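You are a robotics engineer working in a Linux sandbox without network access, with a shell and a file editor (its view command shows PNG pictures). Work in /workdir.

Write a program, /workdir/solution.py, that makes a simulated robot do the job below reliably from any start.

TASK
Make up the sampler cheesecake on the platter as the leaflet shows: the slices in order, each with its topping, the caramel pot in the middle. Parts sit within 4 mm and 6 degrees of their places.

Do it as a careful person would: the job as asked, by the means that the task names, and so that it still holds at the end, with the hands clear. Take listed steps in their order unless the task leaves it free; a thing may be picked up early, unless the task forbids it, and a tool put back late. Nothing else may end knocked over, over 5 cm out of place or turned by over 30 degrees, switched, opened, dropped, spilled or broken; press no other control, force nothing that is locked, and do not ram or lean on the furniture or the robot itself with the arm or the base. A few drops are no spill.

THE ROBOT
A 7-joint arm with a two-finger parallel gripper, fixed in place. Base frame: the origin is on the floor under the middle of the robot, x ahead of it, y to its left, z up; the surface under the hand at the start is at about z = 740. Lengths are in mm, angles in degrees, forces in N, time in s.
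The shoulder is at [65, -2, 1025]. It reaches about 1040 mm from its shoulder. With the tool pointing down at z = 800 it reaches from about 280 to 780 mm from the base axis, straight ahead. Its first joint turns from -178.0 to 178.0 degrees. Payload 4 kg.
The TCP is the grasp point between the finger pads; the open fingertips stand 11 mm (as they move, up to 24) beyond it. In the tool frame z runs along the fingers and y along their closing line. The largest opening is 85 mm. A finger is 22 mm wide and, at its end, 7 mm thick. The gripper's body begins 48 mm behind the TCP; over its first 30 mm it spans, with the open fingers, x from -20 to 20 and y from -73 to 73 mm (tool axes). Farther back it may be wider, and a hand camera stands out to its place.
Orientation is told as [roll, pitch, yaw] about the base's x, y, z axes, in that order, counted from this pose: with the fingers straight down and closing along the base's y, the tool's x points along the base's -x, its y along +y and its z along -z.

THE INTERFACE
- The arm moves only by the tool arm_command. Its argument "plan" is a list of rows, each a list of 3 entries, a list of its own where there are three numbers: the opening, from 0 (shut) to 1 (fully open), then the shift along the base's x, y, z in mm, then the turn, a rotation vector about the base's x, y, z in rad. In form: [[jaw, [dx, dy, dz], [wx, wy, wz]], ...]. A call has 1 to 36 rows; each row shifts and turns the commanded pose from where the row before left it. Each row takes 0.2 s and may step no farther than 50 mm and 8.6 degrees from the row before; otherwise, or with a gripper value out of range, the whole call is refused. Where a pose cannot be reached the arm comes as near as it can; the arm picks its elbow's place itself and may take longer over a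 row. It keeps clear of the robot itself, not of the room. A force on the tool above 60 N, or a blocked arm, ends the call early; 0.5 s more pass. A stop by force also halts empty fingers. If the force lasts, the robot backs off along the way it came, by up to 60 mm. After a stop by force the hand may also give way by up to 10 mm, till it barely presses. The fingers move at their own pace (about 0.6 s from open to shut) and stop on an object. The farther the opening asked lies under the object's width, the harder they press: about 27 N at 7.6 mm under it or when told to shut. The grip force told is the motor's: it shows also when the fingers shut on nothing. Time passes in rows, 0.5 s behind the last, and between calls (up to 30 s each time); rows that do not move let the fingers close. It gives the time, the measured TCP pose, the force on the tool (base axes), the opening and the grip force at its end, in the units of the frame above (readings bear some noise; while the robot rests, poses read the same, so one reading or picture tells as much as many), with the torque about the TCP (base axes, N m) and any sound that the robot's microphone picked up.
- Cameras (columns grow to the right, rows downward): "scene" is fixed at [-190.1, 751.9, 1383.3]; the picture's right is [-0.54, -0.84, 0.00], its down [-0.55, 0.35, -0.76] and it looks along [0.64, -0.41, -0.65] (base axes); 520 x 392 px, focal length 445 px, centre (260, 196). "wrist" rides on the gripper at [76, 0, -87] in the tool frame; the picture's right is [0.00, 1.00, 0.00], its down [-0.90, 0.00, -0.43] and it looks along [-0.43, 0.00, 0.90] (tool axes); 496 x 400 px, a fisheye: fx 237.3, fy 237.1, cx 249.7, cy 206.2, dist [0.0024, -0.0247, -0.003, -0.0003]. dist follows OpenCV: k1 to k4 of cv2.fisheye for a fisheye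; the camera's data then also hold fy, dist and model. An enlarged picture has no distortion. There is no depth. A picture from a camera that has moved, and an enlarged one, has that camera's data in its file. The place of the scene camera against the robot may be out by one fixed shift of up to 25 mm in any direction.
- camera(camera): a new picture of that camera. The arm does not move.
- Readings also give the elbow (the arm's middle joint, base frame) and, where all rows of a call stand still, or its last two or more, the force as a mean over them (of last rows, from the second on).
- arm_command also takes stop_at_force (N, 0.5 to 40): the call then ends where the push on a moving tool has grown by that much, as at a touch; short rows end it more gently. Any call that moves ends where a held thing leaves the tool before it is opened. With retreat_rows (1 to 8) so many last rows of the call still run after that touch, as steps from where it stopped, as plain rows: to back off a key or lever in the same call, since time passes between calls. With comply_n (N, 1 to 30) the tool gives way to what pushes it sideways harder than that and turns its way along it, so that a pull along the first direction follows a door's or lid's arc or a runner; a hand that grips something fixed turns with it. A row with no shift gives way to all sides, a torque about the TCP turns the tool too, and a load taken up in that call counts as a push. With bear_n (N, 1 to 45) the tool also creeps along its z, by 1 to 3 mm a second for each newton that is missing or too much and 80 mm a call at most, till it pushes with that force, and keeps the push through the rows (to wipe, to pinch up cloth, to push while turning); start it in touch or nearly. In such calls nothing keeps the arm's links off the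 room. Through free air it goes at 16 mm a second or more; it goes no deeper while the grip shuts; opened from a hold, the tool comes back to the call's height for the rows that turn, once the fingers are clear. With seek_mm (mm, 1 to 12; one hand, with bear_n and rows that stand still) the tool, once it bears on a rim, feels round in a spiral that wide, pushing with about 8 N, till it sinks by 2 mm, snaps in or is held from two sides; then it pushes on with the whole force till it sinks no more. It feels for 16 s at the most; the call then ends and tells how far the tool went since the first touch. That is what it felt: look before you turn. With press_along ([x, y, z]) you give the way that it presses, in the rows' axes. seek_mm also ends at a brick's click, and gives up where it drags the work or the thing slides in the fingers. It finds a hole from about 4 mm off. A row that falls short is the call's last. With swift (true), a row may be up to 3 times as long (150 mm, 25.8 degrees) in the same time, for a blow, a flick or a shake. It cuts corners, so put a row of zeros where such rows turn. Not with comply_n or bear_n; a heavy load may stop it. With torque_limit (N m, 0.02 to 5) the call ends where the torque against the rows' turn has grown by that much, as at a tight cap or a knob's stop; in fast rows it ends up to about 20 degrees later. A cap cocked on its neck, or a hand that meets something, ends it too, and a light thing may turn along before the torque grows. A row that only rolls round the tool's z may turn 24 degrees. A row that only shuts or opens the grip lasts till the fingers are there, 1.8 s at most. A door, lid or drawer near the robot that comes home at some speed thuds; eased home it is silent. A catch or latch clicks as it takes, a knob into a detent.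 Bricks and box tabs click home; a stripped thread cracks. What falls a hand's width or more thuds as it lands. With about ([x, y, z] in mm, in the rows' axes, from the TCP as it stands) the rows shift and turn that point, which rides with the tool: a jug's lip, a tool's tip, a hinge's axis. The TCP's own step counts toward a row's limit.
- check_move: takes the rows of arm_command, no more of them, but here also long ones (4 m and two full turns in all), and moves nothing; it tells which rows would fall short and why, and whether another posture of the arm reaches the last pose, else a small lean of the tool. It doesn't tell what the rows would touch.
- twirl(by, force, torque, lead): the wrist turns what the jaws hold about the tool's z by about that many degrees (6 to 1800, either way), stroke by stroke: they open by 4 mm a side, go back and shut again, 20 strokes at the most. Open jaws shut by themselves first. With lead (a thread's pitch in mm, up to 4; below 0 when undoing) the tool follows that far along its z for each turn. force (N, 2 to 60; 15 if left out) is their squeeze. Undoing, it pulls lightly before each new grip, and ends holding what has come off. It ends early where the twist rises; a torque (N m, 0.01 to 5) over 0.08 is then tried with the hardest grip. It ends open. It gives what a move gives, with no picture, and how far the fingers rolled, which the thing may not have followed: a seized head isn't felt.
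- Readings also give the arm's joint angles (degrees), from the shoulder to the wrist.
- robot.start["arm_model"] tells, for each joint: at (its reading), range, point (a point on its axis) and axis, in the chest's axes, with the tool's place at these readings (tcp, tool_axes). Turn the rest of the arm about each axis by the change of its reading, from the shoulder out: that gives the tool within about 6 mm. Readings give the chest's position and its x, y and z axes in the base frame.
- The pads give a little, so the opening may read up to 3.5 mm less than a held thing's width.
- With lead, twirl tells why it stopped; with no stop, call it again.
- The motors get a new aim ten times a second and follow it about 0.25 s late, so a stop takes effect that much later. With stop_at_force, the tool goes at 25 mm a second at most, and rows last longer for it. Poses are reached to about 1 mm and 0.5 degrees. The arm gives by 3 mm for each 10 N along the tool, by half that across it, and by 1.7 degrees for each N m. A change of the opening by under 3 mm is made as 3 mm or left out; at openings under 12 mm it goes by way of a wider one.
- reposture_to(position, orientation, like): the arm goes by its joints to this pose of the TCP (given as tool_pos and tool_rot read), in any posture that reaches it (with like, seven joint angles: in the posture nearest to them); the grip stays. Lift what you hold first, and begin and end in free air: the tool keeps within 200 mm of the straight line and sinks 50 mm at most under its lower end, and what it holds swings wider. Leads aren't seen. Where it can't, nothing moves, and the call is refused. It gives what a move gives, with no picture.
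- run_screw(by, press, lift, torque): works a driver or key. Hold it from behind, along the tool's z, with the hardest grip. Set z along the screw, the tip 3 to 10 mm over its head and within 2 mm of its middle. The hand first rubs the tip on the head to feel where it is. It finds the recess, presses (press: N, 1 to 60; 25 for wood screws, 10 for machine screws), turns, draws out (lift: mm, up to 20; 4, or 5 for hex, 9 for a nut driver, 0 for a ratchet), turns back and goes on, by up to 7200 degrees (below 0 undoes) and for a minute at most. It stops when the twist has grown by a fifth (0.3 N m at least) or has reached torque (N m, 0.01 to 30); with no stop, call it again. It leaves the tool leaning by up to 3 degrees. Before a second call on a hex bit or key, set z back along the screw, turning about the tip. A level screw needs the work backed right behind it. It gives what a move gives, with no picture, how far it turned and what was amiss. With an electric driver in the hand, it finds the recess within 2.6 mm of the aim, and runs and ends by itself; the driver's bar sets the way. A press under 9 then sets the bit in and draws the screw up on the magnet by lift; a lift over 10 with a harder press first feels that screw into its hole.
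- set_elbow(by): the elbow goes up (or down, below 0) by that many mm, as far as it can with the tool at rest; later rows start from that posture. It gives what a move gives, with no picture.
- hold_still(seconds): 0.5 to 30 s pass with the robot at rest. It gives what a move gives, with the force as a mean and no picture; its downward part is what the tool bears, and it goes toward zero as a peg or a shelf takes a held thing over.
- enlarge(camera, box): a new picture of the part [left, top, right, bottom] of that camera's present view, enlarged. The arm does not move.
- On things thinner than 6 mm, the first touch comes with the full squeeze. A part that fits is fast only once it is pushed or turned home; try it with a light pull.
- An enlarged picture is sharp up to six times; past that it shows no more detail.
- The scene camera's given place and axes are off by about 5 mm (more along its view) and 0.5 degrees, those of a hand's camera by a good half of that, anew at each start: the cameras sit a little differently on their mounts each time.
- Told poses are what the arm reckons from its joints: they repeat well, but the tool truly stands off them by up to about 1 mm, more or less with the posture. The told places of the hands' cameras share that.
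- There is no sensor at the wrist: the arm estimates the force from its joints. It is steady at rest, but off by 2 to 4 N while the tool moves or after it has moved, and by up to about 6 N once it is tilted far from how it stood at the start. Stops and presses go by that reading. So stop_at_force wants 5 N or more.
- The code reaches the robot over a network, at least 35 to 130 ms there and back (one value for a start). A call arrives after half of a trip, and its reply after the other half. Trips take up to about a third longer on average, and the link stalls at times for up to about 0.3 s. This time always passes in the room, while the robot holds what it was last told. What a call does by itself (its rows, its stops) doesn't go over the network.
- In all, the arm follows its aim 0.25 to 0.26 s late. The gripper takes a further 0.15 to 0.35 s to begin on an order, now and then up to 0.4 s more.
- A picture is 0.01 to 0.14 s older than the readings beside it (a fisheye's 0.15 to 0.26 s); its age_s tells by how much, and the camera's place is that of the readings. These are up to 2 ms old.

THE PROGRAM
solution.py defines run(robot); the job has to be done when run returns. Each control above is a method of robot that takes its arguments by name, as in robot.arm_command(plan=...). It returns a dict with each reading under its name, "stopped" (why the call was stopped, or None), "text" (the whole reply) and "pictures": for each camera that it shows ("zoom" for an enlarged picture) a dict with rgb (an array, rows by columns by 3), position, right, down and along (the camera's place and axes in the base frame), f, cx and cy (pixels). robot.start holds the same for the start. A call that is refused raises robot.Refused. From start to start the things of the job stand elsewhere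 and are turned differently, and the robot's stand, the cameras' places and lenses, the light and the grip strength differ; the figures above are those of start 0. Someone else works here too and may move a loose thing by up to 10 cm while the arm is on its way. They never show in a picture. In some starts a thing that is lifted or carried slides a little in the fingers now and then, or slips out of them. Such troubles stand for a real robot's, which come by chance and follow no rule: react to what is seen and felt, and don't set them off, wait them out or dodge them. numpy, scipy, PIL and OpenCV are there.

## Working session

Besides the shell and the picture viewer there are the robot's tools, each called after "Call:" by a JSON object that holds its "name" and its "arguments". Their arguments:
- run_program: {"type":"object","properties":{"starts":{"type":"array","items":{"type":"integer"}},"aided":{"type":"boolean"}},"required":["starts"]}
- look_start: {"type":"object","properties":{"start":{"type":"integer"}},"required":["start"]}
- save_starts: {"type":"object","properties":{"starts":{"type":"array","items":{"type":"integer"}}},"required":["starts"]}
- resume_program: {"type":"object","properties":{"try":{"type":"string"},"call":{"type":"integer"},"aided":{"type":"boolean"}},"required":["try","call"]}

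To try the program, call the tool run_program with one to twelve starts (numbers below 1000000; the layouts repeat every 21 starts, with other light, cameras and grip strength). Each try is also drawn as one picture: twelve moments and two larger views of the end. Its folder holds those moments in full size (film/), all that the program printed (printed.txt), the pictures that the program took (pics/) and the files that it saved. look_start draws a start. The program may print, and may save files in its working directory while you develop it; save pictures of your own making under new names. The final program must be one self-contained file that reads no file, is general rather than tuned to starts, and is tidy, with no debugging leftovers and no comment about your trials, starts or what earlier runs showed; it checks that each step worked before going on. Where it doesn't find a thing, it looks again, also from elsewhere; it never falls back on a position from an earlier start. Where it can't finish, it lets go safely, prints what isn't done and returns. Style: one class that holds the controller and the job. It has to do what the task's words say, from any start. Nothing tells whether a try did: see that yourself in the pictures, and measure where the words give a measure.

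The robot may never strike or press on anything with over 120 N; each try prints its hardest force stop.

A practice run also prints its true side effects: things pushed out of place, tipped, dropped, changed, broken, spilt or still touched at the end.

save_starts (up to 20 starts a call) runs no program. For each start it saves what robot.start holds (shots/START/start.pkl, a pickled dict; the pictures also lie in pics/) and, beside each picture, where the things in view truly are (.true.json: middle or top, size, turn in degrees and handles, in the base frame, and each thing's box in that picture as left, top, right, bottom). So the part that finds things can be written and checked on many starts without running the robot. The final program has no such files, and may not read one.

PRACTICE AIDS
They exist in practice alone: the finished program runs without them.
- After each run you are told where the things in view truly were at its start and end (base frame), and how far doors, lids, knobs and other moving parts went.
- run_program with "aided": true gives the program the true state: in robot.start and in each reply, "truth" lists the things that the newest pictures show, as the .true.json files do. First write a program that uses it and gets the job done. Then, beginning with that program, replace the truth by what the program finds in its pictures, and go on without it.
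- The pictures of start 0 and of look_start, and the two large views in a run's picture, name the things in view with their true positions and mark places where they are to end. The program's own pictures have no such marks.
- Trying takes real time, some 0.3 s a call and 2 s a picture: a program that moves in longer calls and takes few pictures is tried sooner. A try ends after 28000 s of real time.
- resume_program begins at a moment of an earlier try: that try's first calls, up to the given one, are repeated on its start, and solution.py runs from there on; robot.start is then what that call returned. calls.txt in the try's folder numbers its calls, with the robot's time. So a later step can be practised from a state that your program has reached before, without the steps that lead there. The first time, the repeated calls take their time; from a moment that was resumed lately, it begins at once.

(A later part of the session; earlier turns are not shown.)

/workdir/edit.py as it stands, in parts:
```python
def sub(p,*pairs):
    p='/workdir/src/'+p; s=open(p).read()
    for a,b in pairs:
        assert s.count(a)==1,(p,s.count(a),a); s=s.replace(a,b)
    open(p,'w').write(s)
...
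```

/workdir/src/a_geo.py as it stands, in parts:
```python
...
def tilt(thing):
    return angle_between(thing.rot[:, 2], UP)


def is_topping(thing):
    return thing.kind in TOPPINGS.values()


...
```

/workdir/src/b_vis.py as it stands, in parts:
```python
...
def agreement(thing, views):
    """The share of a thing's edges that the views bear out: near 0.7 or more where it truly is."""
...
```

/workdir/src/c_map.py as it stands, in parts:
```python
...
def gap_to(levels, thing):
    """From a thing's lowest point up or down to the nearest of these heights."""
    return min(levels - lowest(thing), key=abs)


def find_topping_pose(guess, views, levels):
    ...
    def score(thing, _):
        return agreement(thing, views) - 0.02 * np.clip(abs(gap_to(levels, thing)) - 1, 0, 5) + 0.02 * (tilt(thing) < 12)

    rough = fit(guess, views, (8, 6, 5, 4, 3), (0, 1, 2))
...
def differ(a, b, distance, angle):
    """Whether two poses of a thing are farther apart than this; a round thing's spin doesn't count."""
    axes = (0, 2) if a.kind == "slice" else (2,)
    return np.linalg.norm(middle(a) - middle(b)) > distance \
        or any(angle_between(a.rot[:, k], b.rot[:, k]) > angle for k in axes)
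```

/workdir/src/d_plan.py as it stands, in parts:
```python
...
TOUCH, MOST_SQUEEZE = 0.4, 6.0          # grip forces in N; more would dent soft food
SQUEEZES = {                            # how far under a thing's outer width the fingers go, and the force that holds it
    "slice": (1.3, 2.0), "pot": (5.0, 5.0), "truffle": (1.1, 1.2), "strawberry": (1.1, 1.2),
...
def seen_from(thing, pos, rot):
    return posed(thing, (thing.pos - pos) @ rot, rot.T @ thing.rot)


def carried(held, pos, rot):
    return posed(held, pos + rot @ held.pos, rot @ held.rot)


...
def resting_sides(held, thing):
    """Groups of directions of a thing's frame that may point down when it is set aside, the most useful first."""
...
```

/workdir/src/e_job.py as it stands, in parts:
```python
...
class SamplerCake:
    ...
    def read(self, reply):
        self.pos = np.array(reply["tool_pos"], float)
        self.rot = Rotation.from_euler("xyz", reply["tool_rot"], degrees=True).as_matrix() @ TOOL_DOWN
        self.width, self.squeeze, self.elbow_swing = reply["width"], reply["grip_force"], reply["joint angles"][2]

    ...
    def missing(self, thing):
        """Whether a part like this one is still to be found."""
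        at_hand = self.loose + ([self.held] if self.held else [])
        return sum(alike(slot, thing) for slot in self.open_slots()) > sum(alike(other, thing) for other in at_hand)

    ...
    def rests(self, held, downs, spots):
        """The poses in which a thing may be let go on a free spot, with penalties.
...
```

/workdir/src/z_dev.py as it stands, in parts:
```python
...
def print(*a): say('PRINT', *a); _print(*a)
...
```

```bash
cd /workdir && sed -n 812,1130p solution.py
```

```text
class SamplerCake:
    """Keeps track of the things on the table, and moves them to their slots on the platter one by one.

    A step that fails raises RuntimeError; the hand then backs off, looks the table over again and carries on.
    """

    def __init__(self, robot):
        self.robot = robot
        self.read(robot.start)
        self.opening = FULL_OPENING
        self.white, self.mount = np.zeros(3), np.zeros(6)
        self.centre = self.platter = self.table = None
        self.loose = []
        self.held = None                # in the tool frame
        self.warned = None              # the last place where the fingers' way down was checked
        self.taken = None               # the held thing as it stood
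        self.illusion = None            # its true pose, in the frame of the pose that it appears to have in the hand
        parts = [("slice", flavour) for flavour in FLAVOURS] + [("pot", "caramel")]
        parts += [(kind, flavour) for flavour, kind in TOPPINGS.items()]
        self.slots = [SimpleNamespace(kind=kind, flavour=flavour, sector=sector, thing=None) for kind, flavour in parts
                      for sector in ([0] if kind == "pot" else range(FLAVOURS.index(flavour), 8, 4))]

    # ------------------------------------------------------------ moving

    def read(self, reply):
        self.pos = np.array(reply["tool_pos"], float)
        self.rot = Rotation.from_euler("xyz", reply["tool_rot"], degrees=True).as_matrix() @ TOOL_DOWN
        self.width, self.squeeze, self.elbow_swing = reply["width"], reply["grip_force"], reply["joint angles"][2]

    def follow(self, poses, step=40.0, **options):
        """Go through these tool poses along straight lines, and come to rest."""
        jaw, rows, (pos, rot) = self.opening / FULL_OPENING, [], (self.pos, self.rot)
        for next_pos, next_rot in poses:
            shift, spin = next_pos - pos, Rotation.from_matrix(next_rot @ rot.T).as_rotvec()
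            count = int(max(np.linalg.norm(shift) / step, np.degrees(np.linalg.norm(spin)) / 8.2)) + 1
            rows += [[jaw, (shift / count).tolist(), (spin / count).tolist()]] * count
            pos, rot = next_pos, next_rot
        rows += [[jaw, [0, 0, 0], [0, 0, 0]]] * 2
        for first in range(0, len(rows), 36):
            reply = self.robot.arm_command(plan=rows[first:first + 36], **options)
            self.read(reply)
            if reply["stopped"] and poses:
                raise RuntimeError(f"the arm stopped: {reply['stopped']}")
        if np.linalg.norm(self.pos - pos) > 8:
            raise RuntimeError("the arm fell short")

    def settle(self, pos, rot, tolerance):
        """Take out what a move has left of its error."""
        for _ in range(4):
            error = Rotation.from_matrix(rot @ self.rot.T).as_rotvec()
            if max(np.linalg.norm(pos - self.pos), np.degrees(np.linalg.norm(error))) < tolerance:
                break
            self.follow([(self.pos + 0.7 * (pos - self.pos), Rotation.from_rotvec(0.7 * error).as_matrix() @ self.rot)])

    def set_opening(self, opening):
        self.opening = opening
        self.follow([])

    def travel(self, pos, rot):
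        """Go to a pose over everything that is on the table, as low as that is safe."""
        cloud, here = self.obstacles(), (self.pos, self.rot)
        own = box_corners(hand_boxes(self.width)).reshape(-1, 3)
        if self.held:
            own = np.vstack([own, placed(self.held, mesh(self.held.kind))])
        inward = from_polar([500, bearing(self.pos + pos - 2 * SHOULDER), max(self.pos[2], pos[2]), 0, 0, 0, 180])
        for route in (sweep(here, (pos, rot)), sweep(here, inward) + sweep(inward, (pos, rot))):
            for floor in CARRY_Z + np.array([0, 15, 50, 230]):
                path = [(p + max(0, floor - p[2] - (own @ r[2]).min()) * UP, r) for p, r in route]
                if all(within_reach(*pose, 6) and self.clearance(*pose, self.opening, cloud, self.held) > 4
                       for pose in path[1:-1]):
                    self.follow(path + [(pos, rot)])
                    if abs(self.elbow_swing) > 25:
                        self.read(self.robot.set_elbow(by=300))
                        self.follow([])
                    return
        raise RuntimeError("there is no clear way for the hand")

    def unwind(self):
        """Rise, and take the posture that all paths start from: elbow up, wrist in the middle of its range."""
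        self.follow([(self.pos * [1, 1, 0] + 1100 * UP, self.rot)])
        facing = float(bearing(self.centre - SHOULDER))
        pos, rot = camera_pose(SHOULDER + 400 * heading(facing) + 150 * UP, 25)
        orientation = Rotation.from_matrix(rot @ TOOL_DOWN).as_euler("xyz", degrees=True)
        self.read(self.robot.reposture_to(position=pos.tolist(), orientation=orientation.tolist(),
                                          like=[facing, 0, 0, 90, 0, 60, 0]))

    # ------------------------------------------------------------ what is where

    def seated(self):
        return [slot.thing for slot in self.slots if slot.thing]

    def open_slots(self):
        return [slot for slot in self.slots if not slot.thing]

    def others(self, *but):
        return [other for other in self.loose + self.seated() if not any(other is thing for thing in but)]

    def forget(self, thing):
        self.loose = [other for other in self.loose if other is not thing]
        for slot in self.slots:
            if slot.thing is thing:
                slot.thing = None

    def obstacles(self, *but):
        """Points on everything that the hand has to keep clear of."""
        if not self.table:
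            return np.zeros((0, 3))
        return np.vstack([self.table.clutter] + [placed(t, mesh(t.kind)) for t in self.others(*but) + [self.platter]])

    def support(self, points):
        """The height of table, board or platter under these points."""
        if not self.table:
            return np.full(points.shape[:-1], TABLE_Z)
        out = level_distance(points, self.platter.pos)
        return np.select([out < RIM_RADIUS, out < PLATTER_RADIUS], [TABLE_Z + FLOOR_HEIGHT, TABLE_Z + RIM_HEIGHT],
                         self.table.height[cells(self.table, points)])

    def headroom(self, pos, rot, opening):
        """How far the hand stays from the surface under it and from the wall."""
        corners = box_corners(hand_boxes(opening)) @ rot.T + pos
        gaps = corners[..., 2] - self.support(corners)
        if self.table:
            gaps = np.minimum(gaps, self.table.wall - corners @ self.table.right)
        return (gaps.min(axis=1) - BOX_MARGINS).min()

    def clearance(self, pos, rot, opening, cloud, load=None):
        """How far the hand, and its load if one is given, stay from everything."""
        boxes, margins = hand_boxes(opening), BOX_MARGINS
        if load:
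            points = placed(load, mesh(load.kind))
            boxes, margins = np.vstack([boxes, [[points.min(axis=0), points.max(axis=0)]]]), np.r_[margins, 0]
        near = (cloud - pos) @ rot
        near = near[np.all((near > boxes[:, 0].min(axis=0) - 20) & (near < boxes[:, 1].max(axis=0) + 20), axis=1)]
        outside = np.maximum(np.maximum(boxes[:, :1] - near, near - boxes[:, 1:]), 0)
        gaps = np.sqrt(np.einsum("ijk,ijk->ij", outside, outside).min(axis=1, initial=400))
        return min((gaps - margins).min(), self.headroom(pos, rot, opening))

    def slice_under(self, slot):
        return next(other.thing for other in self.slots if other.kind == "slice" and other.sector == slot.sector)

    def seat(self, slot):
        """The pose that the leaflet gives a slot's part."""
        pos, rot = self.platter.pos + FLOOR_HEIGHT * UP, np.eye(3)
        if slot.kind == "slice":
            rot = self.platter.rot @ turn(UP, 45 * slot.sector)
            pos = pos + SLICE_MIDDLE * rot[:, 0]
        elif slot.kind != "pot":
            pos = placed(self.slice_under(slot), RING_SEAT)
        return make_thing(slot.kind, slot.flavour, pos, rot)

    def missing(self, thing):
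        """Whether a part like this one is still to be found."""
        at_hand = self.loose + ([self.held] if self.held else [])
        return sum(alike(slot, thing) for slot in self.open_slots()) > sum(alike(other, thing) for other in at_hand)

    # ------------------------------------------------------------ looking

    def picture(self, box, show_load=False):
        """A part of the hand camera's view, without the fingers and what they hold."""
        picture = self.robot.enlarge(camera="wrist", box=[int(side) for side in box])["pictures"]["zoom"]
        view = mounted(make_view(picture, self.pos + self.rot @ CAMERA_PLACE, self.white), self.mount)
        for corners in box_corners(hand_boxes(self.width)[:9]):
            blank_out(view, corners @ self.rot.T + self.pos)
        if self.held and not show_load:
            blank_out(view, placed(carried(self.held, self.pos, self.rot), mesh(self.held.kind)), 2)
        return view

    def look_at(self, thing, margin=12.0, show_load=False):
        lens, ray = self.robot.start["pictures"]["wrist"], camera_ray(self.pos, self.rot, middle(thing))
        spot = lens["f"] * np.arccos(unit(ray)[2]) * unit(ray[:2]) + [lens["cx"], lens["cy"]]
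        half = max(40, lens["f"] * np.arctan((radius(thing) + margin) / np.linalg.norm(ray)))
        return self.picture(np.clip(np.r_[spot - half, spot + half], 0, 2 * lens["rgb"].shape[1::-1]), show_load)

    def look_round(self, thing, margin=12.0):
        """Close views of a thing from three sides, as far apart as the arm and the room allow."""
        target, cloud, stations = middle(thing), self.obstacles(), []
        for side in bearing(target - SHOULDER) + np.arange(0, 360, 30):
            eye = target + 140 * heading(side) + 215 * UP
            for pose in (camera_pose(eye, lean) for lean in (0, -12, 12, 25, 38)):
                _, down, ahead = unit(camera_ray(*pose, target))
                if -0.6 < down < -0.05 and ahead > 0.72 and within_reach(*pose) \
                        and self.clearance(*pose, self.opening, cloud, self.held) > 8:
                    stations.append((eye, pose))
                    break
        if len(stations) < 3:
            raise RuntimeError(f"the hand can't get round the {name(thing)}")
        three = max(combinations(stations, 3), key=lambda s: np.cross(s[1][0] - s[0][0], s[2][0] - s[0][0])[2].round())
        views = []
        for _, pose in three:
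            self.travel(*pose)
            views.append(self.look_at(thing, margin))
        return views

    def sight_platter(self):
        """Find the platter from high up: from over where it last was, or else from elsewhere."""
        last = (self.platter.pos if self.platter else self.centre) - SHOULDER
        for distance, aside in ((np.hypot(*last[:2]) - 70, 0), (300, -30), (300, 30)):
            self.travel(*camera_pose(SHOULDER + distance * heading(bearing(last) + aside) + 125 * UP, 25))
            view = self.picture(OVERVIEW)
            platter = find_platter(view, view.eye)
            if agreement(platter, [view]) > 0.35:
                return platter, view
        raise RuntimeError("the platter isn't to be seen")

    def calibrate_camera(self):
        """Learn the light, and how the camera sits on the hand, from views of the empty platter from all round."""
        platter, view = self.sight_platter()
        wood = np.median(sample(view, placed(platter, circle(PLATTER_RADIUS + 10, 0, 100))[None])[0], axis=0)
        self.white = self.white + wood - WOOD_TO_WHITE
        views, target, facing = [view], middle(platter), bearing(platter.pos - SHOULDER)
        for twist, lean, ray in CALIBRATION_VIEWS:
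            rot = turn(UP, facing + twist) @ turn(heading(90), lean) @ TOOL_DOWN
            pos = target - rot @ (CAMERA_PLACE + ray @ CAMERA_AXES)
            if within_reach(pos, rot):
                self.travel(pos, rot)
                views.append(self.look_at(platter))
        platter, mount = calibrate(views, platter)
        views = [mounted(view, mount) for view in views]
        if sum(agreement(platter, [view]) > 0.4 for view in views) < max(7, len(views) - 1):
            raise RuntimeError("the views of the platter don't agree")
        self.platter = posed(platter, platter.pos, turn(UP, rib_bearing(platter, views[1:]) + 22.5))
        self.mount = mount
        return views

    def locate_platter(self):
        """Measure the platter's pose anew, with what is on it, and give the views that this took."""
        old, (platter, _) = self.platter, self.sight_platter()
        if level_distance(platter.pos, old.pos) > 3:
            self.shift_platter(posed(old, platter.pos, old.rot))
        views = self.look_round(self.platter)
        bare = [hidden_by(view, self.seated(), self.platter) for view in views]
        self.shift_platter(fit(self.platter, bare, (3, 2, 1.5, 1), (0, 1)))
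        if level_distance(self.platter.pos, old.pos) > 1:
            platter, slices = self.platter, [thing for thing in self.seated() if thing.kind == "slice"]
            spin = cake_spin(platter, slices, views) if slices else \
                wrap(rib_bearing(platter, views) + 22.5 - bearing(platter.rot[:, 0]), 45)
            self.shift_platter(posed(platter, platter.pos, turn(UP, spin) @ platter.rot))
        return views

    def shift_platter(self, platter):
        for slot in self.slots:
            if slot.thing:
                slot.thing = carried(seen_from(slot.thing, self.platter.pos, self.platter.rot), platter.pos, platter.rot)
        self.platter = platter

    def survey(self, aside, known):
        """Map the table from above, and find and measure the parts that are still to go on the platter."""
        frame, out = turn(UP, bearing(self.centre - SHOULDER)), level_distance(self.centre, SHOULDER)
        stations = [(max(out - 210, 310), left) for left in (-310, -155, 0, 155, 310)]
        stations += [(out + 10, left) for left in (300, 100, -100, -300)]
        views = []
        for ahead, left in stations:
            self.travel(*camera_pose(SHOULDER + frame @ [ahead, left + aside, 125], 25))
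            views.append(self.picture(SURVEY))
        self.table = map_table(views, self.platter)
        if not self.seated():
            spin = 45 * np.round((bearing(self.table.right) - bearing(self.platter.rot[:, 0])) / 45)
            self.platter.rot = turn(UP, spin) @ self.platter.rot
        for small, height, size in ((False, 35, 24), (True, 16, 8)):
            for view, thing in product(views, [self.platter] if small else self.others()):
                blank_out(view, placed(thing, mesh(thing.kind)), 3)
            kinds = {(slot.kind, slot.flavour) for slot in self.slots if is_topping(slot) == small and self.missing(slot)}
            for guess in candidates(views, self.table, sorted(kinds), height, size):
                new = all(level_distance(guess.pos, middle(other)) > 1.5 * size for other in self.loose)
                if new and self.missing(guess) and self.adopt(guess, showing(guess, views) or views, known):
                    for view in views:
                        blank_out(view, placed(self.loose[-1], mesh(guess.kind)), 3)

    def search_cake(self, views):
        """Look on top of the cake for the toppings that aren't on the table."""
        for slot in self.open_slots():
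            if is_topping(slot) and self.missing(slot):
                for view, thing in product(views, filter(is_topping, self.others())):
                    blank_out(view, placed(thing, mesh(thing.kind)))
                found = filter(None, map(self.inspect, find_strays(slot, self.platter.pos, views)[:3]))
                self.loose.extend(islice(found, 1))

    def adopt(self, guess, far_views, known):
        """Add a thing to the loose ones if it is known to be there, or if a close look bears the guess out."""
        guess = (find_large_pose if guess.kind == "slice" else find_level_pose)(guess, far_views)
        if agreement(guess, far_views) < 0.3:
            return False
        same = [other for other in known if alike(guess, other) and level_distance(middle(guess), middle(other)) < 4]
        thing = same[0] if same else self.inspect(guess)
        if thing:
            self.loose.append(thing)
        return bool(thing)

    def inspect(self, guess):
        """A thing's pose from close views; None if it isn't there, or is one that is known already."""
        views = [hidden_by(view, self.others(guess), guess) for view in self.look_round(guess)]
        on_platter = level_distance(guess.pos, self.platter.pos) < PLATTER_RADIUS
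        levels = TABLE_Z + np.array(PLATTER_LEVELS if on_platter else (0, BOARD_HEIGHT))
        thing = (find_topping_pose if is_topping(guess) else find_standing_pose)(guess, views, levels)
        if agreement(thing, views) < 0.5 or colour_share(thing, views) < 0.25 \
                or any(np.linalg.norm(middle(thing) - middle(other)) < 10 for other in self.others(guess)):
            return None
        return fit(at_rest(thing, levels), views, (1.5, 1), (0, 1))

    def confirm(self, thing, view):
        """A thing's pose, refined by one view; it has to be about where it is thought to be."""
        views = [hidden_by(view, self.others(thing), thing)]
        found = fit(thing, views, (3, 2, 1.5, 1, 0.7), (0, 1, 5) if thing.kind == "slice" else (0, 1))
        if agreement(found, views) < 0.42 or level_distance(found.pos, thing.pos) > 4:
            raise RuntimeError(f"the {name(thing)} isn't where it was")
        return found

    def check_landing(self, held, thing, view):
        """See that nothing has come to stand where the fingers are to go."""
        view = changed(view, clear=view.clear.copy())
        for other in self.others() + [thing, self.platter]:
            blank_out(view, placed(other, mesh(other.kind)), 3)
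        pos, rot = tool_pose(held, thing)
        half, tip = grip_width(held) / 2 + GAP, fingertip(grip_width(held))
        for side in (-1, 1):
            zone = np.array(list(product(range(-12, 13, 3), side * (half + np.arange(0, 13, 3)), (tip, tip - 6))))
            zone = (zone @ rot.T + pos)[None]
            for flavour in FLAVOURS:
```

```bash
cd /workdir && sed -n 1130,1440p solution.py; cat src/z_dev.py
```

```text
            for flavour in FLAVOURS:
                shade = 0.45 * (flavour == "chocolate")     # wood in the shade looks much like it
                if sample(view, zone, view.colours[flavour] & view.clear).mean() > 0.15 + shade:
                    raise RuntimeError(f"something stands beside the {name(thing)}")

    def in_tool_frame(self, view):
        return changed(view, eye=(view.eye - self.pos) @ self.rot, axes=view.axes @ self.rot)

    def has_slid(self):
        """See that the thing is still between the fingers, and note how it sits there now."""
        if self.squeeze < TOUCH:
            raise RuntimeError(f"the {name(self.held)} is out of the fingers")
        view = self.in_tool_frame(self.look_at(carried(self.held, self.pos, self.rot), show_load=True))
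        apparent = find_held_pose(self.held, view)
        held = centred(carried(self.illusion, apparent.pos, apparent.rot))
        if not differ(held, self.held, 2 if is_topping(held) else 1.2, 2):
            return False
        self.held = held
        return True

    # ------------------------------------------------------------ planning

    def cost(self, held, thing, cloud):
        """How awkward it is for the hand to take or leave a thing at this pose; infinite if it can't be done."""
        (pos, rot), width = tool_pose(held, thing), grip_width(held)
        way, lean = way_out(rot), angle_between(rot[:, 2], -UP)
        if lean > MOST_LEAN or self.headroom(pos, rot, width) < 1 \
                or not (within_reach(pos, rot) and within_reach(pos + (HOVER + 15) * way, rot)):
            return np.inf
        room = np.inf
        for back, opening in ((0, width), (0, width + 2 * GAP), (20, width + 2 * GAP), (HOVER, width + 2 * GAP)):
            room = min(room, self.clearance(pos + back * way, rot, opening, cloud))
            if room < 1:
                return np.inf
        return 8 / room + lean / 20 + (abs(polar(pos, rot)[6] - 180) / 90) ** 2

    def seats(self, held, slot):
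        """The poses in which a thing may be let go on its seat, with penalties.

        Where the hand has to lean to reach the seat, a slice comes down with its narrow end first.
        """
        seat = self.seat(slot)
        if slot.kind == "slice":
            pivot = placed(seat, slice_plan()[0] * [1, 0, 0])
            turns = [(2 * pitch, turn(seat.rot[:, 1], -pitch)) for pitch in (0, 3, 5, 7, 10, 14)]
        else:
            pivot, turns = seat.pos, [(0, turn(UP, spin)) for spin in range(0, 360, 30)]
        for (penalty, rot), drop in product(turns, drops(held)):
            yield penalty + drop, posed(seat, pivot + rot @ (seat.pos - pivot) + drop * UP, rot @ seat.rot)

    def rests(self, held, downs, spots):
        """The poses in which a thing may be let go on a free spot, with penalties.

        A topping rights itself a little. What stays on its side is best left across the arm, as the hand leans
        farthest that way.
        """
        for down, slack, drop in product(downs, (0, 8, 16) if is_topping(held) else (0,), drops(held)):
            down = turn(np.cross(down, held.rot[2]), min(slack, angle_between(down, held.rot[2]))) @ down
            for spot in spots:
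                thing = resting(held, down, spot + drop * UP)
                if self.headroom(*tool_pose(held, thing), grip_width(held)) < 1:
                    break
                for spin in range(0, 360, 30):
                    rot = turn(UP, spin) @ thing.rot
                    lengthwise = abs(rot[:, 2] @ heading(bearing(spot - SHOULDER)))
                    yield drop + 0.3 * slack + 12 * lengthwise, turned(thing, rot)

    def free_spots(self, *but):
        """The roomiest level spots of the table in easy reach."""
        table = self.table
        free = table.room > 0
        free[cells(table, self.obstacles(*but))] = False
        free &= level_distance(table.grid, self.platter.pos) > PLATTER_RADIUS
        room = CELL * ndimage.distance_transform_edt(free) * (abs(level_distance(table.grid, SHOULDER) - 560) < 110)
        return [np.r_[table.grid[cell][:2], table.height[cell]] for cell in islice(peaks(room, 45, 120), 3)]

    def best_goal(self, held, goals, cloud):
        rated = [(penalty + self.cost(held, goal, cloud), goal) for penalty, goal in goals]
        return min(rated, key=lambda pair: pair[0], default=(np.inf, None))

    def stages(self, thing, slot, spots):
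        """Where a held thing may go, best first: to its seat, or else to a free spot for a better hold."""
        yield lambda held: self.seats(held, slot) if alike(thing, slot) else []
        for k in range(3):
            yield lambda held: ((penalty, goal) for penalty, goal in self.rests(held, resting_sides(held, thing)[k], spots)
                                if differ(goal, thing, 60, 25))

    def options(self, thing, cloud):
        """The holds in which the hand can take a thing, with their costs, the best first."""
        options = [(penalty + self.cost(held, thing, cloud), held) for penalty, held in holds(thing)]
        return sorted((option for option in options if option[0] < np.inf), key=lambda option: option[0])

    def choose_hold(self, thing, slot):
        """The hold that brings a thing nearest to its seat, or None if it can't be taken."""
        cloud = self.obstacles(thing)
        options = self.options(thing, cloud)
        for goals in self.stages(thing, slot, self.free_spots(thing)):
            plans = ((cost + self.best_goal(held, goals(held), cloud)[0], held) for cost, held in options)
            plans = list(islice((plan for plan in plans if plan[0] < np.inf), 10))
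            if plans:
                return min(plans, key=lambda plan: plan[0])[1]
        return None

    def in_the_way(self, thing):
        """The neighbours of a thing without which it could be taken, and on which nothing lies."""
        for other in sorted(self.others(thing), key=lambda other: level_distance(middle(other), middle(thing)))[:4]:
            laden = any(overlap(top, other) and lowest(top) > middle(other)[2] for top in self.others())
            if not laden and self.options(thing, self.obstacles(thing, other)):
                yield other

    def choose_part(self, slot):
        """What lies on this slot's seat, else a part for it, else what keeps the hand from these; and the hold."""
        seat = self.seat(slot)
        parts = [thing for thing in self.loose if overlap(thing, seat)]
        parts = parts or [thing for thing in self.loose if alike(thing, slot)]
        for thing in chain(parts, *map(self.in_the_way, parts)):
            held = self.choose_hold(thing, slot)
            if held:
                return thing, held
        raise RuntimeError(f"no {name(slot)} {'can be taken' if parts else 'is to be seen'}")

    def choose_goal(self, slot):
        """Where the held thing is to be let go, and whether that is its seat."""
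        for stage, goals in enumerate(self.stages(self.taken, slot, self.free_spots())):
            cost, goal = self.best_goal(self.held, goals(self.held), self.obstacles())
            if cost < np.inf:
                return goal, stage == 0
        raise RuntimeError(f"there is no way to set the {name(self.held)} down")

    # ------------------------------------------------------------ handling

    def take(self, slot):
        """Pick up a part for this slot."""
        thing, held = self.choose_part(slot)
        pos, rot = tool_pose(held, thing)
        above = HOVER * way_out(rot)
        self.opening = grip_width(held) + 2 * GAP
        self.travel(pos + above, rot)
        self.forget(thing)
        view = self.look_at(thing, 20)
        thing = self.confirm(thing, view)
        if self.warned is None or level_distance(self.warned, thing.pos) > 5:
            self.warned = thing.pos
            self.check_landing(held, thing, view)
        pos, rot = tool_pose(held, thing)
        self.follow([(pos + above, rot), (pos, rot)], stop_at_force=8)
        view = self.look_at(thing)
        thing = self.confirm(thing, view)
        true = seen_from(thing, self.pos, self.rot)
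        apparent = find_held_pose(true, self.in_tool_frame(view))
        self.settle(*tool_pose(held, thing), 0.9)
        self.grip(held)
        self.held, self.taken = centred(seen_from(thing, self.pos, self.rot)), thing
        self.illusion = seen_from(true, apparent.pos, apparent.rot)
        self.follow([(self.pos + above, self.rot)], 15)

    def grip(self, held):
        """Shut the fingers till they hold. They bite hard when told to go over a millimetre into what stops them."""
        under, least = SQUEEZES[held.kind]
        opening = grip_width(held) - under
        for attempt in range(8):
            self.set_opening(opening)
            if held.kind != "pot" and (self.squeeze > MOST_SQUEEZE or self.width > opening + 2.5):
                opening += 0.5
            elif self.squeeze > least * 0.92 ** attempt:
                return
            else:
                opening = np.clip(self.width - 0.95, opening - 0.3, opening)
            self.set_opening(max(opening, grip_width(held)) + GAP)
        raise RuntimeError(f"the fingers get no hold on the {name(held)}")

    def put(self, slot):
        """Set the held part on its seat if the hold allows that, or else aside to take it anew."""
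        for _ in range(4):
            goal, on_seat = self.choose_goal(slot)
            pos, rot = tool_pose(self.held, goal)
            self.travel(pos + HOVER * way_out(rot), rot)
            if not self.has_slid():
                break
        if on_seat:
            goal.pos += self.seat_shift(slot)
        pos, rot = tool_pose(self.held, goal)
        way = way_out(rot)
        self.follow([(pos + HOVER * way, rot), (pos + 6 * way, rot)], stop_at_force=8)
        self.settle(pos + 6 * way, rot, 0.55)
        self.follow([(pos, rot)], stop_at_force=8)
        self.set_opening(grip_width(self.held) + 2 * GAP)
        self.held = None
        self.follow([(self.pos + HOVER * way, self.rot)], 20)
        if on_seat:
            self.check_seated(slot, self.seat(slot), [self.look_at(goal)], WELL_SEATED)
        else:
            self.find_again(goal)

    def find_again(self, guess):
        thing = self.inspect(guess)
        if not thing:
            raise RuntimeError(f"the {name(guess)} isn't where it was left")
        self.loose.insert(0, thing)

    def seat_shift(self, slot):
        """Look at what a part is to stand on, and tell how far its seat is from where it was thought to be."""
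        before = self.seat(slot).pos
        if is_topping(slot):
            base = self.slice_under(slot)
            base.pos = self.confirm(base, self.look_at(base)).pos
        else:
            self.shift_platter(self.confirm(self.platter, self.look_at(self.platter)))
        return self.seat(slot).pos - before

    def check_seated(self, slot, thing, views, tolerance):
        """Count a part as seated if the views, or else closer ones, show that; otherwise it is loose again."""
        slot.thing = None
        views = [hidden_by(view, self.others(), thing) for view in views]
        found = fit(thing, views, (2, 1.5, 1, 0.7), (0, 1, 5) if thing.kind == "slice" else (0, 1))
        if agreement(found, views) < 0.5 or differ(found, self.seat(slot), *0.8 * tolerance):
            found = self.inspect(found)
        if found:
            self.loose.insert(0, found)
        self.claim(slot, tolerance)

    def claim(self, slot, tolerance):
        """Count a loose part as seated if it stands on this slot's seat."""
        for thing in self.loose:
            if alike(thing, slot) and not differ(thing, self.seat(slot), *tolerance):
                self.forget(thing)
                slot.thing = thing

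    # ------------------------------------------------------------ the job

    def back_off(self, height):
        """Rise the way that the hand came; with no part known to be in them, the fingers open first."""
        if self.squeeze < TOUCH:
            self.held = None
        elif not self.held:
            self.set_opening(min(self.width + 2 * GAP, FULL_OPENING))
        way = way_out(self.rot)
        self.follow([(self.pos + max(0, height - self.pos[2]) * way, self.rot)], 20)

    def take_stock(self, count):
        """Look the platter and the table over; each time from other places than the time before."""
        self.back_off(870)
        known, self.loose = self.loose, []
        views = self.locate_platter() if self.platter else self.calibrate_camera()
        for slot in self.slots:
            if slot.thing and (not is_topping(slot) or self.slice_under(slot)):
                self.check_seated(slot, slot.thing, views, STILL_SEATED)
        if self.open_slots():
            self.survey(SURVEY_SHIFTS[count % len(SURVEY_SHIFTS)], known)
            if any(slot.kind == "pot" and slot.thing for slot in self.slots):
                self.search_cake(views)

    def fill(self, slot):
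        self.claim(slot, STILL_SEATED)
        for _ in range(6):
            if slot.thing:
                return
            if not self.held:
                self.take(slot)
            self.put(slot)
        if not slot.thing:
            raise RuntimeError(f"the {name(slot)} won't sit in its place")

    def let_go(self):
        """Lower what is held on a free spot till it touches, and open the fingers."""
        spot = self.free_spots()[0]
        below = self.pos[2] - lowest(carried(self.held, self.pos, self.rot))
        rot = turn(UP, bearing(spot - SHOULDER) - bearing(self.pos - SHOULDER)) @ self.rot
        self.travel(spot + (below + HOVER) * UP, rot)
        with suppress(RuntimeError):
            self.follow([(spot + (below + 0.5) * UP, rot)], stop_at_force=6)
        self.set_opening(grip_width(self.held) + 2 * GAP)
        self.held = None

    def make_up(self):
        troubles = RuntimeError, self.robot.Refused
        scene = self.robot.start["pictures"]["scene"]
        view = make_view(scene, scene["position"], self.white)
        self.centre = find_platter(view, view.eye + view.axes[2] * (TABLE_Z - view.eye[2]) / view.axes[2, 2]).pos
        for count in range(MOST_ROUNDS):
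            try:
                if not self.platter:
                    self.unwind()
                self.take_stock(count)
                if not self.open_slots():
                    break
                while self.open_slots():
                    self.fill(self.open_slots()[0])
            except troubles as trouble:
                print(f"Looking again, as {trouble}.")
        with suppress(*troubles):
            if self.held:
                self.let_go()
            self.back_off(950)
        undone = ", ".join(map(name, self.open_slots()))
        print(f"Not in place: {undone}." if undone else "The cheesecake is made up.")


def run(robot):
    SamplerCake(robot).make_up()

# ---- development only
import pickle, time, traceback
np.set_printoptions(precision=1, suppress=True, linewidth=200)
LOG, TRUTH, EVENTS, TRACE = [], [], [], []
class Spy:
    def __init__(s, robot): s.r = robot; s.start = robot.start; s.Refused = robot.Refused; s.last = robot.start; s.n = 0
    def __getattr__(s, k):
        def call(**a):
            r = getattr(s.r, k)(**a); s.n += 1
            if 'tool_pos' in r: s.last = r
            if k == 'enlarge':
                J = JOB[0]; p = r['pictures']['zoom']
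                LOG.append(dict(n=s.n, tag='/'.join(f.name for f in traceback.extract_stack()[-7:-1] if f.name not in ('w', 'picture', 'look_at', '<listcomp>', 'run', 'make_up')), pic={a: b for a, b in p.items() if a != 'rgb'}, p=J.pos, R=J.rot, w=J.width, held=J.held, white=J.white, mount=J.mount, truth=r.get('truth'), t=s.last['time'], platter=J.platter, loose=list(J.loose), seated=J.seated()))
                for t in r.get('truth') or []: TRUTH.append(t)
            if k == 'arm_command': TRACE.append((s.n, r['time'], r['tool_pos'], r['tool_rot'], r['joint angles'], r['contact_force'], r['width'], r['grip_force'], len(a['plan'])))
            if 'reach' in r.get('text', '') and len(a.get('plan', [])) > 2: say('TEXT', r['text'][r['text'].index('reach') - 30:][:160].replace('\n', ' | '))
            if r.get('sound'): say('SOUND', r['sound'])
            if r.get('stopped'): say('STOP', r['stopped'], r.get('contact_force'), r.get('width'), r.get('grip_force'))
            return r
        return call
JOB = []
def say(*a):
    J = JOB[0]; EVENTS.append(' '.join(map(str, (f"[{J.robot.n} p{len(LOG)} t{J.robot.last['time']:.0f}]",) + a)))
def vs_truth(th):
    if not th or not LOG or not LOG[-1]['truth']: return ''
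    T = [t for t in LOG[-1]['truth'] if 'board' not in t['name'] and 'cloth' not in t['name'] and (th.kind in t['name'] if th.kind in ('slice', 'pot', 'platter') else th.kind == t['name'])]
    if not T: return 'no truth'
    t = min(T, key=lambda t: np.linalg.norm(middle(th) - t['centre']))
    return f"d={middle(th) - t['centre']} tilt {tilt(th):.0f}/{t.get('tilt')} " + (f"dyaw {wrap(bearing(th.rot[:, 0]) - t['yaw'], 45 if th.kind == 'platter' else 360):.1f}" if th.kind in ('slice', 'platter') else '')
def hook(nm, after):
    f = getattr(SamplerCake, nm)
    def w(s, *a, **k):
        try: r = f(s, *a, **k)
        except RuntimeError as e:
            say(nm, 'RAISED', e); raise
        after(s, r, *a); return r
    setattr(SamplerCake, nm, w)
_agreement, LAST = agreement, [0]
def agreement(t, v):
    LAST[0] = _agreement(t, v); return LAST[0]
hook('calibrate_camera', lambda s, r: say('calibrated', s.platter.pos, s.mount[:3], np.degrees(s.mount[3:]), vs_truth(s.platter)))
hook('locate_platter', lambda s, r: say('platter', s.platter.pos, vs_truth(s.platter)))
hook('search_cake', lambda s, r, v: say('searched cake', len(s.loose)))
hook('survey', lambda s, r, *a: say('survey', len(s.loose), f'right {bearing(s.table.right):.1f} wall {s.table.wall - s.centre @ s.table.right:.0f}'))
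hook('inspect', lambda s, r, g: say('inspect', name(g), g.pos, r and f'tilt {tilt(r):.0f} z {lowest(r):.1f}', f'{LAST[0]:.2f}', vs_truth(r)))
hook('confirm', lambda s, r, t, v: say('   confirm', name(t), (r.pos - t.pos)[:2], f'{wrap(bearing(r.rot[:, 0]) - bearing(t.rot[:, 0])):.1f} a={LAST[0]:.2f}', vs_truth(r)))
hook('choose_hold', lambda s, r, t, sl: say('hold', name(t), r and (f'slant {angle_between(r.rot[:, 2], -UP):.0f} pos {r.pos} polar {polar(*tool_pose(r, t))[[0, 6]]} lean {angle_between(tool_pose(r, t)[1][:, 2], -UP):.0f}')))
hook('choose_goal', lambda s, r, sl: say('   goal', 'seat' if r[1] else f'ASIDE {r[0].pos} tilt {tilt(r[0]):.0f}', f'polar {polar(*tool_pose(s.held, r[0]))[[0, 6]]} lean {angle_between(tool_pose(s.held, r[0])[1][:, 2], -UP):.0f}'))
hook('grip', lambda s, r, o: say('   grip', f'{grip_width(o):.1f}', GRIPLOG[-9:]) or GRIPLOG.clear())
hook('check_landing', lambda s, r, *a: None)
hook('has_slid', lambda s, r: say('   in hand', 'SLID' * r, f'a={LAST[0]:.2f}', s.width, s.squeeze, vs_truth(carried(s.held, s.pos, s.rot))))
GRIPLOG = []
hook('set_opening', lambda s, r, o: GRIPLOG.append(f'{o:.1f}:{s.width}/{s.squeeze}') if not s.held and traceback.extract_stack()[-3].name == 'grip' and traceback.extract_stack()[-3].line.endswith('(opening)') else None)
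MOST_ROUNDS = 9; EXTRA = False
hook('check_seated', lambda s, r, sl, *a: say('   NOT SEATED') if not sl.thing else say('   SEATED', name(sl), f'a={LAST[0]:.2f}', vs_truth(sl.thing), (sl.thing.pos - s.seat(sl).pos) @ s.seat(sl).rot, f'{wrap(bearing(sl.thing.rot[:, 0]) - bearing(s.seat(sl).rot[:, 0])):.1f}' * (sl.kind == 'slice')))
_print = print
def print(*a): say('PRINT', *a); _print(*a)
def run(robot):
    J = SamplerCake(Spy(robot)); JOB.append(J); t0 = time.time()
    try:
        J.make_up()
        for t in J.seated():
            if is_topping(t) and EXTRA: J.inspect(t)
        J.back_off(950)
    finally:
        pickle.dump(LOG, open('log.pkl', 'wb')); pickle.dump({k: v for k, v in vars(J).items() if k != 'robot'}, open('state.pkl', 'wb'))
        open('trace.txt', 'w').write('\n'.join(map(str, TRACE)))
        open('events.txt', 'w').write('\n'.join(EVENTS) + '\n')
        print(f'seated {len(J.seated())} pictures {len(LOG)} real {time.time() - t0:.0f}s cpu {time.process_time():.0f}s')
```

```bash
cd /workdir && awk 'length>120{print FILENAME": "FNR": "length}' src/[a-e]*.py; python3 -m pyflakes solution.py 2>&1 | head; python3 - <<'E'
import ast,re
s=open('solution.py').read()
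t=ast.parse(s)
names=set()
for n in ast.walk(t):
    if isinstance(n,ast.FunctionDef): names.add(n.name)
for n in t.body:
    if isinstance(n,ast.Assign):
        for x in ast.walk(n.targets[0]):
            if isinstance(x,ast.Name): names.add(x.id)
    if isinstance(n,(ast.Import,ast.ImportFrom)):
        for a in n.names: names.add(a.asname or a.name)
print([n for n in names if len(re.findall(r'\b'+n+r'\b',s))<2])
E
head -3 src/b_vis.py src/c_map.py src/d_plan.py src/e_job.py; cat chk.py; ls runs | tail -15
```

```text
src/c_map.py: 251: 121
src/d_plan.py: 12: 121
src/e_job.py: 246: 121
src/e_job.py: 265: 122
src/e_job.py: 405: 123
python3.13: No module named pyflakes
['__init__']
==> src/b_vis.py <==

# ---------------------------------------------------------------- pictures


==> src/c_map.py <==

# ---------------------------------------------------------------- finding things


==> src/d_plan.py <==

# ---------------------------------------------------------------- holds and paths


==> src/e_job.py <==

# ---------------------------------------------------------------- the controller and the job

# chk.py RUNPREFIX : end state against the logged truth, plus notable events
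from dev import *
import re
for d in sorted(glob.glob(f'runs/{sys.argv[1]}*')):
    try: L=pickle.load(open(d+'/log.pkl','rb')); S=pickle.load(open(d+'/state.pkl','rb'))
    except Exception as e: print(d,'no log'); continue
    ev=open(d+'/events.txt').read().split('\n'); end=[e for e in ev if 'made up' in e or 'Not in place' in e]
    p0=int(re.search(r' p(\d+)',end[0])[1]) if end else len(L)
    T=[t for l in L[p0-3:] for t in l['truth'] or []]
    worst=[0,0,0]; seen=set(); bad=[]
    P=[t for t in T if 'platter' in t['name']]
    if P and S["platter"]:
        P=P[-1]; J=SimpleNamespace(); spin=bearing(S['platter'].rot[:,0]); spin=spin+wrap(P['yaw']-spin,45)
        for t in T:
            n=t['name']; c=np.array(t['centre'],float)
            if 'platter' in n or 'board' in n or 'cloth' in n or 'leaflet' in n: continue
            if 'pot' in n: e=level_distance(c,np.array(P['centre'],float)); k=0; a=0
            else:
                fl=n.split()[0] if 'slice' in n else [f for f,x in TOPPINGS.items() if x==n][0]
                r=55 if 'slice' in n else 60
                e,k=min((level_distance(c,np.array(P['centre'],float)+r*heading(spin+45*k)),k) for k in range(FLAVOURS.index(fl),8,4))
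                a=abs(wrap(t['yaw']-spin-45*k)) if 'slice' in n else 0
            seen.add((n,k)); w=[e,a,t.get('tilt') or 0]; worst=np.maximum(worst,w)
            if e>3 or a>4 or w[2]>3: bad.append((n,k,round(e,1),round(a,1),w[2]))
    tr=[eval(l) for l in open(d+'/trace.txt')]
    spikes=[(t[0],t[6],t[7]) for t in tr if t[7]>6.9 and not 53.7<t[6]<55.5]
    notes=[re.sub(r'^\[\d+ p\d+ ','[',e)[:70].replace('PRINT Looking again, as the ','') for e in ev if 'Looking again' in e or 'NOT SEATED' in e or 'SOUND' in e]
    print(d[5:],'OK' if end and 'made up' in end[0] and not bad else 'FAIL',len(seen),np.round(worst,1),sorted(set(bad))[:3],'aside',sum('ASIDE' in e for e in ev),'spikes',spikes[:3],'; '.join(notes)[:330])
028_start114
028_start118
028_start120
029_start201
029_start202
029_start203
029_start204
029_start205
029_start206
029_start207
029_start208
029_start209
029_start210
029_start211
029_start212
```

```bash
cd /workdir && cat edit.py && python3 - <<'E'
from edit import *
sub('c_map.py',
("        return agreement(thing, views) - 0.02 * np.clip(abs(gap_to(levels, thing)) - 1, 0, 5) + 0.02 * (tilt(thing) < 12)\n",
 "        afloat = np.clip(abs(gap_to(levels, thing)) - 1, 0, 5)\n        return agreement(thing, views) - 0.02 * afloat + 0.02 * (tilt(thing) < 12)\n"))
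sub('d_plan.py',
("# how far under a thing's outer width the fingers go, and the force that holds it","# how far under a thing's width the fingers go, and the force that holds it"))
sub('e_job.py',
("                slot.thing = carried(seen_from(slot.thing, self.platter.pos, self.platter.rot), platter.pos, platter.rot)\n",
 "                on_platter = seen_from(slot.thing, self.platter.pos, self.platter.rot)\n                slot.thing = carried(on_platter, platter.pos, platter.rot)\n"),
("            kinds = {(slot.kind, slot.flavour) for slot in self.slots if is_topping(slot) == small and self.missing(slot)}\n",
 "            kinds = {(s.kind, s.flavour) for s in self.slots if is_topping(s) == small and self.missing(s)}\n"),
("""            yield lambda held: ((penalty, goal) for penalty, goal in self.rests(held, resting_sides(held, thing)[k], spots)
                                if differ(goal, thing, 60, 25))
""","""            yield lambda held: (rest for rest in self.rests(held, resting_sides(held, thing)[k], spots)
                                if differ(rest[1], thing, 60, 25))
"""))
import re
for f in ['b_vis.py','c_map.py','d_plan.py','e_job.py']:
    s=open('src/'+f).read()
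    open('src/'+f,'w').write('\n\n'+s.lstrip('\n').rstrip('\n')+'\n')
s=open('src/a_geo.py').read(); open('src/a_geo.py','w').write(s.rstrip('\n')+'\n')
E
./mk.sh final; awk 'length>120' solution.py; grep -n -B3 -A3 '^# ------' solution.py
```

```text
def sub(p,*pairs):
    p='/workdir/src/'+p; s=open(p).read()
    for a,b in pairs:
        assert s.count(a)==1,(p,s.count(a),a); s=s.replace(a,b)
    open(p,'w').write(s)
def between(p,a,b,new):
    p='/workdir/src/'+p; s=open(p).read(); assert s.count(a)==1,(a,s.count(a)); i=s.index(a); j=s.index(b,i+1) if b else len(s)
    open(p,'w').write(s[:i]+new+s[j:])
1434 solution.py
46-CAMERA_AXES = np.array([[0, 1, 0], [-0.9018, 0, -0.4322], [-0.4322, 0, 0.9018]])
47-
48-
49:# ---------------------------------------------------------------- geometry
50-
51-def unit(v):
52-    return v / np.maximum(np.linalg.norm(v, axis=-1, keepdims=True), 1e-9)
--
191-        and roll < 158 + slack
192-
193-
194:# ---------------------------------------------------------------- pictures
195-
196-def make_view(picture, eye, white):
197-    """A picture as log colours relative to white, with its camera and a mask of the pixels that can be used."""
--
249-    return view
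250-
251-
252:# ---------------------------------------------------------------- fitting shapes to edges
253-
254-def slice_edges(eye):
255-    """Points and tangents of the edges of a slice that show from eye, in the slice's frame."""
--
378-    return scores.sum() / max(len(scores), 15)
379-
380-
381:# ---------------------------------------------------------------- finding things
382-
383-CELL = 2.0
384-OVERVIEW, SURVEY = (110, 50, 390, 330), (100, 30, 400, 330)  # parts of the hand camera's picture
--
693-        or any(angle_between(a.rot[:, k], b.rot[:, k]) > angle for k in axes)
694-
695-
696:# ---------------------------------------------------------------- holds and paths
697-
698-GAP = 4.0                               # between an open pad and the thing
699-HOVER = 60.0                            # how far above a grip the hand looks before it goes down
--
812-    return CAMERA_AXES @ ((target - pos) @ rot - CAMERA_PLACE)
813-
814-
815:# ---------------------------------------------------------------- the controller and the job
816-
817-class SamplerCake:
818-    """Keeps track of the things on the table, and moves them to their slots on the platter one by one.
```

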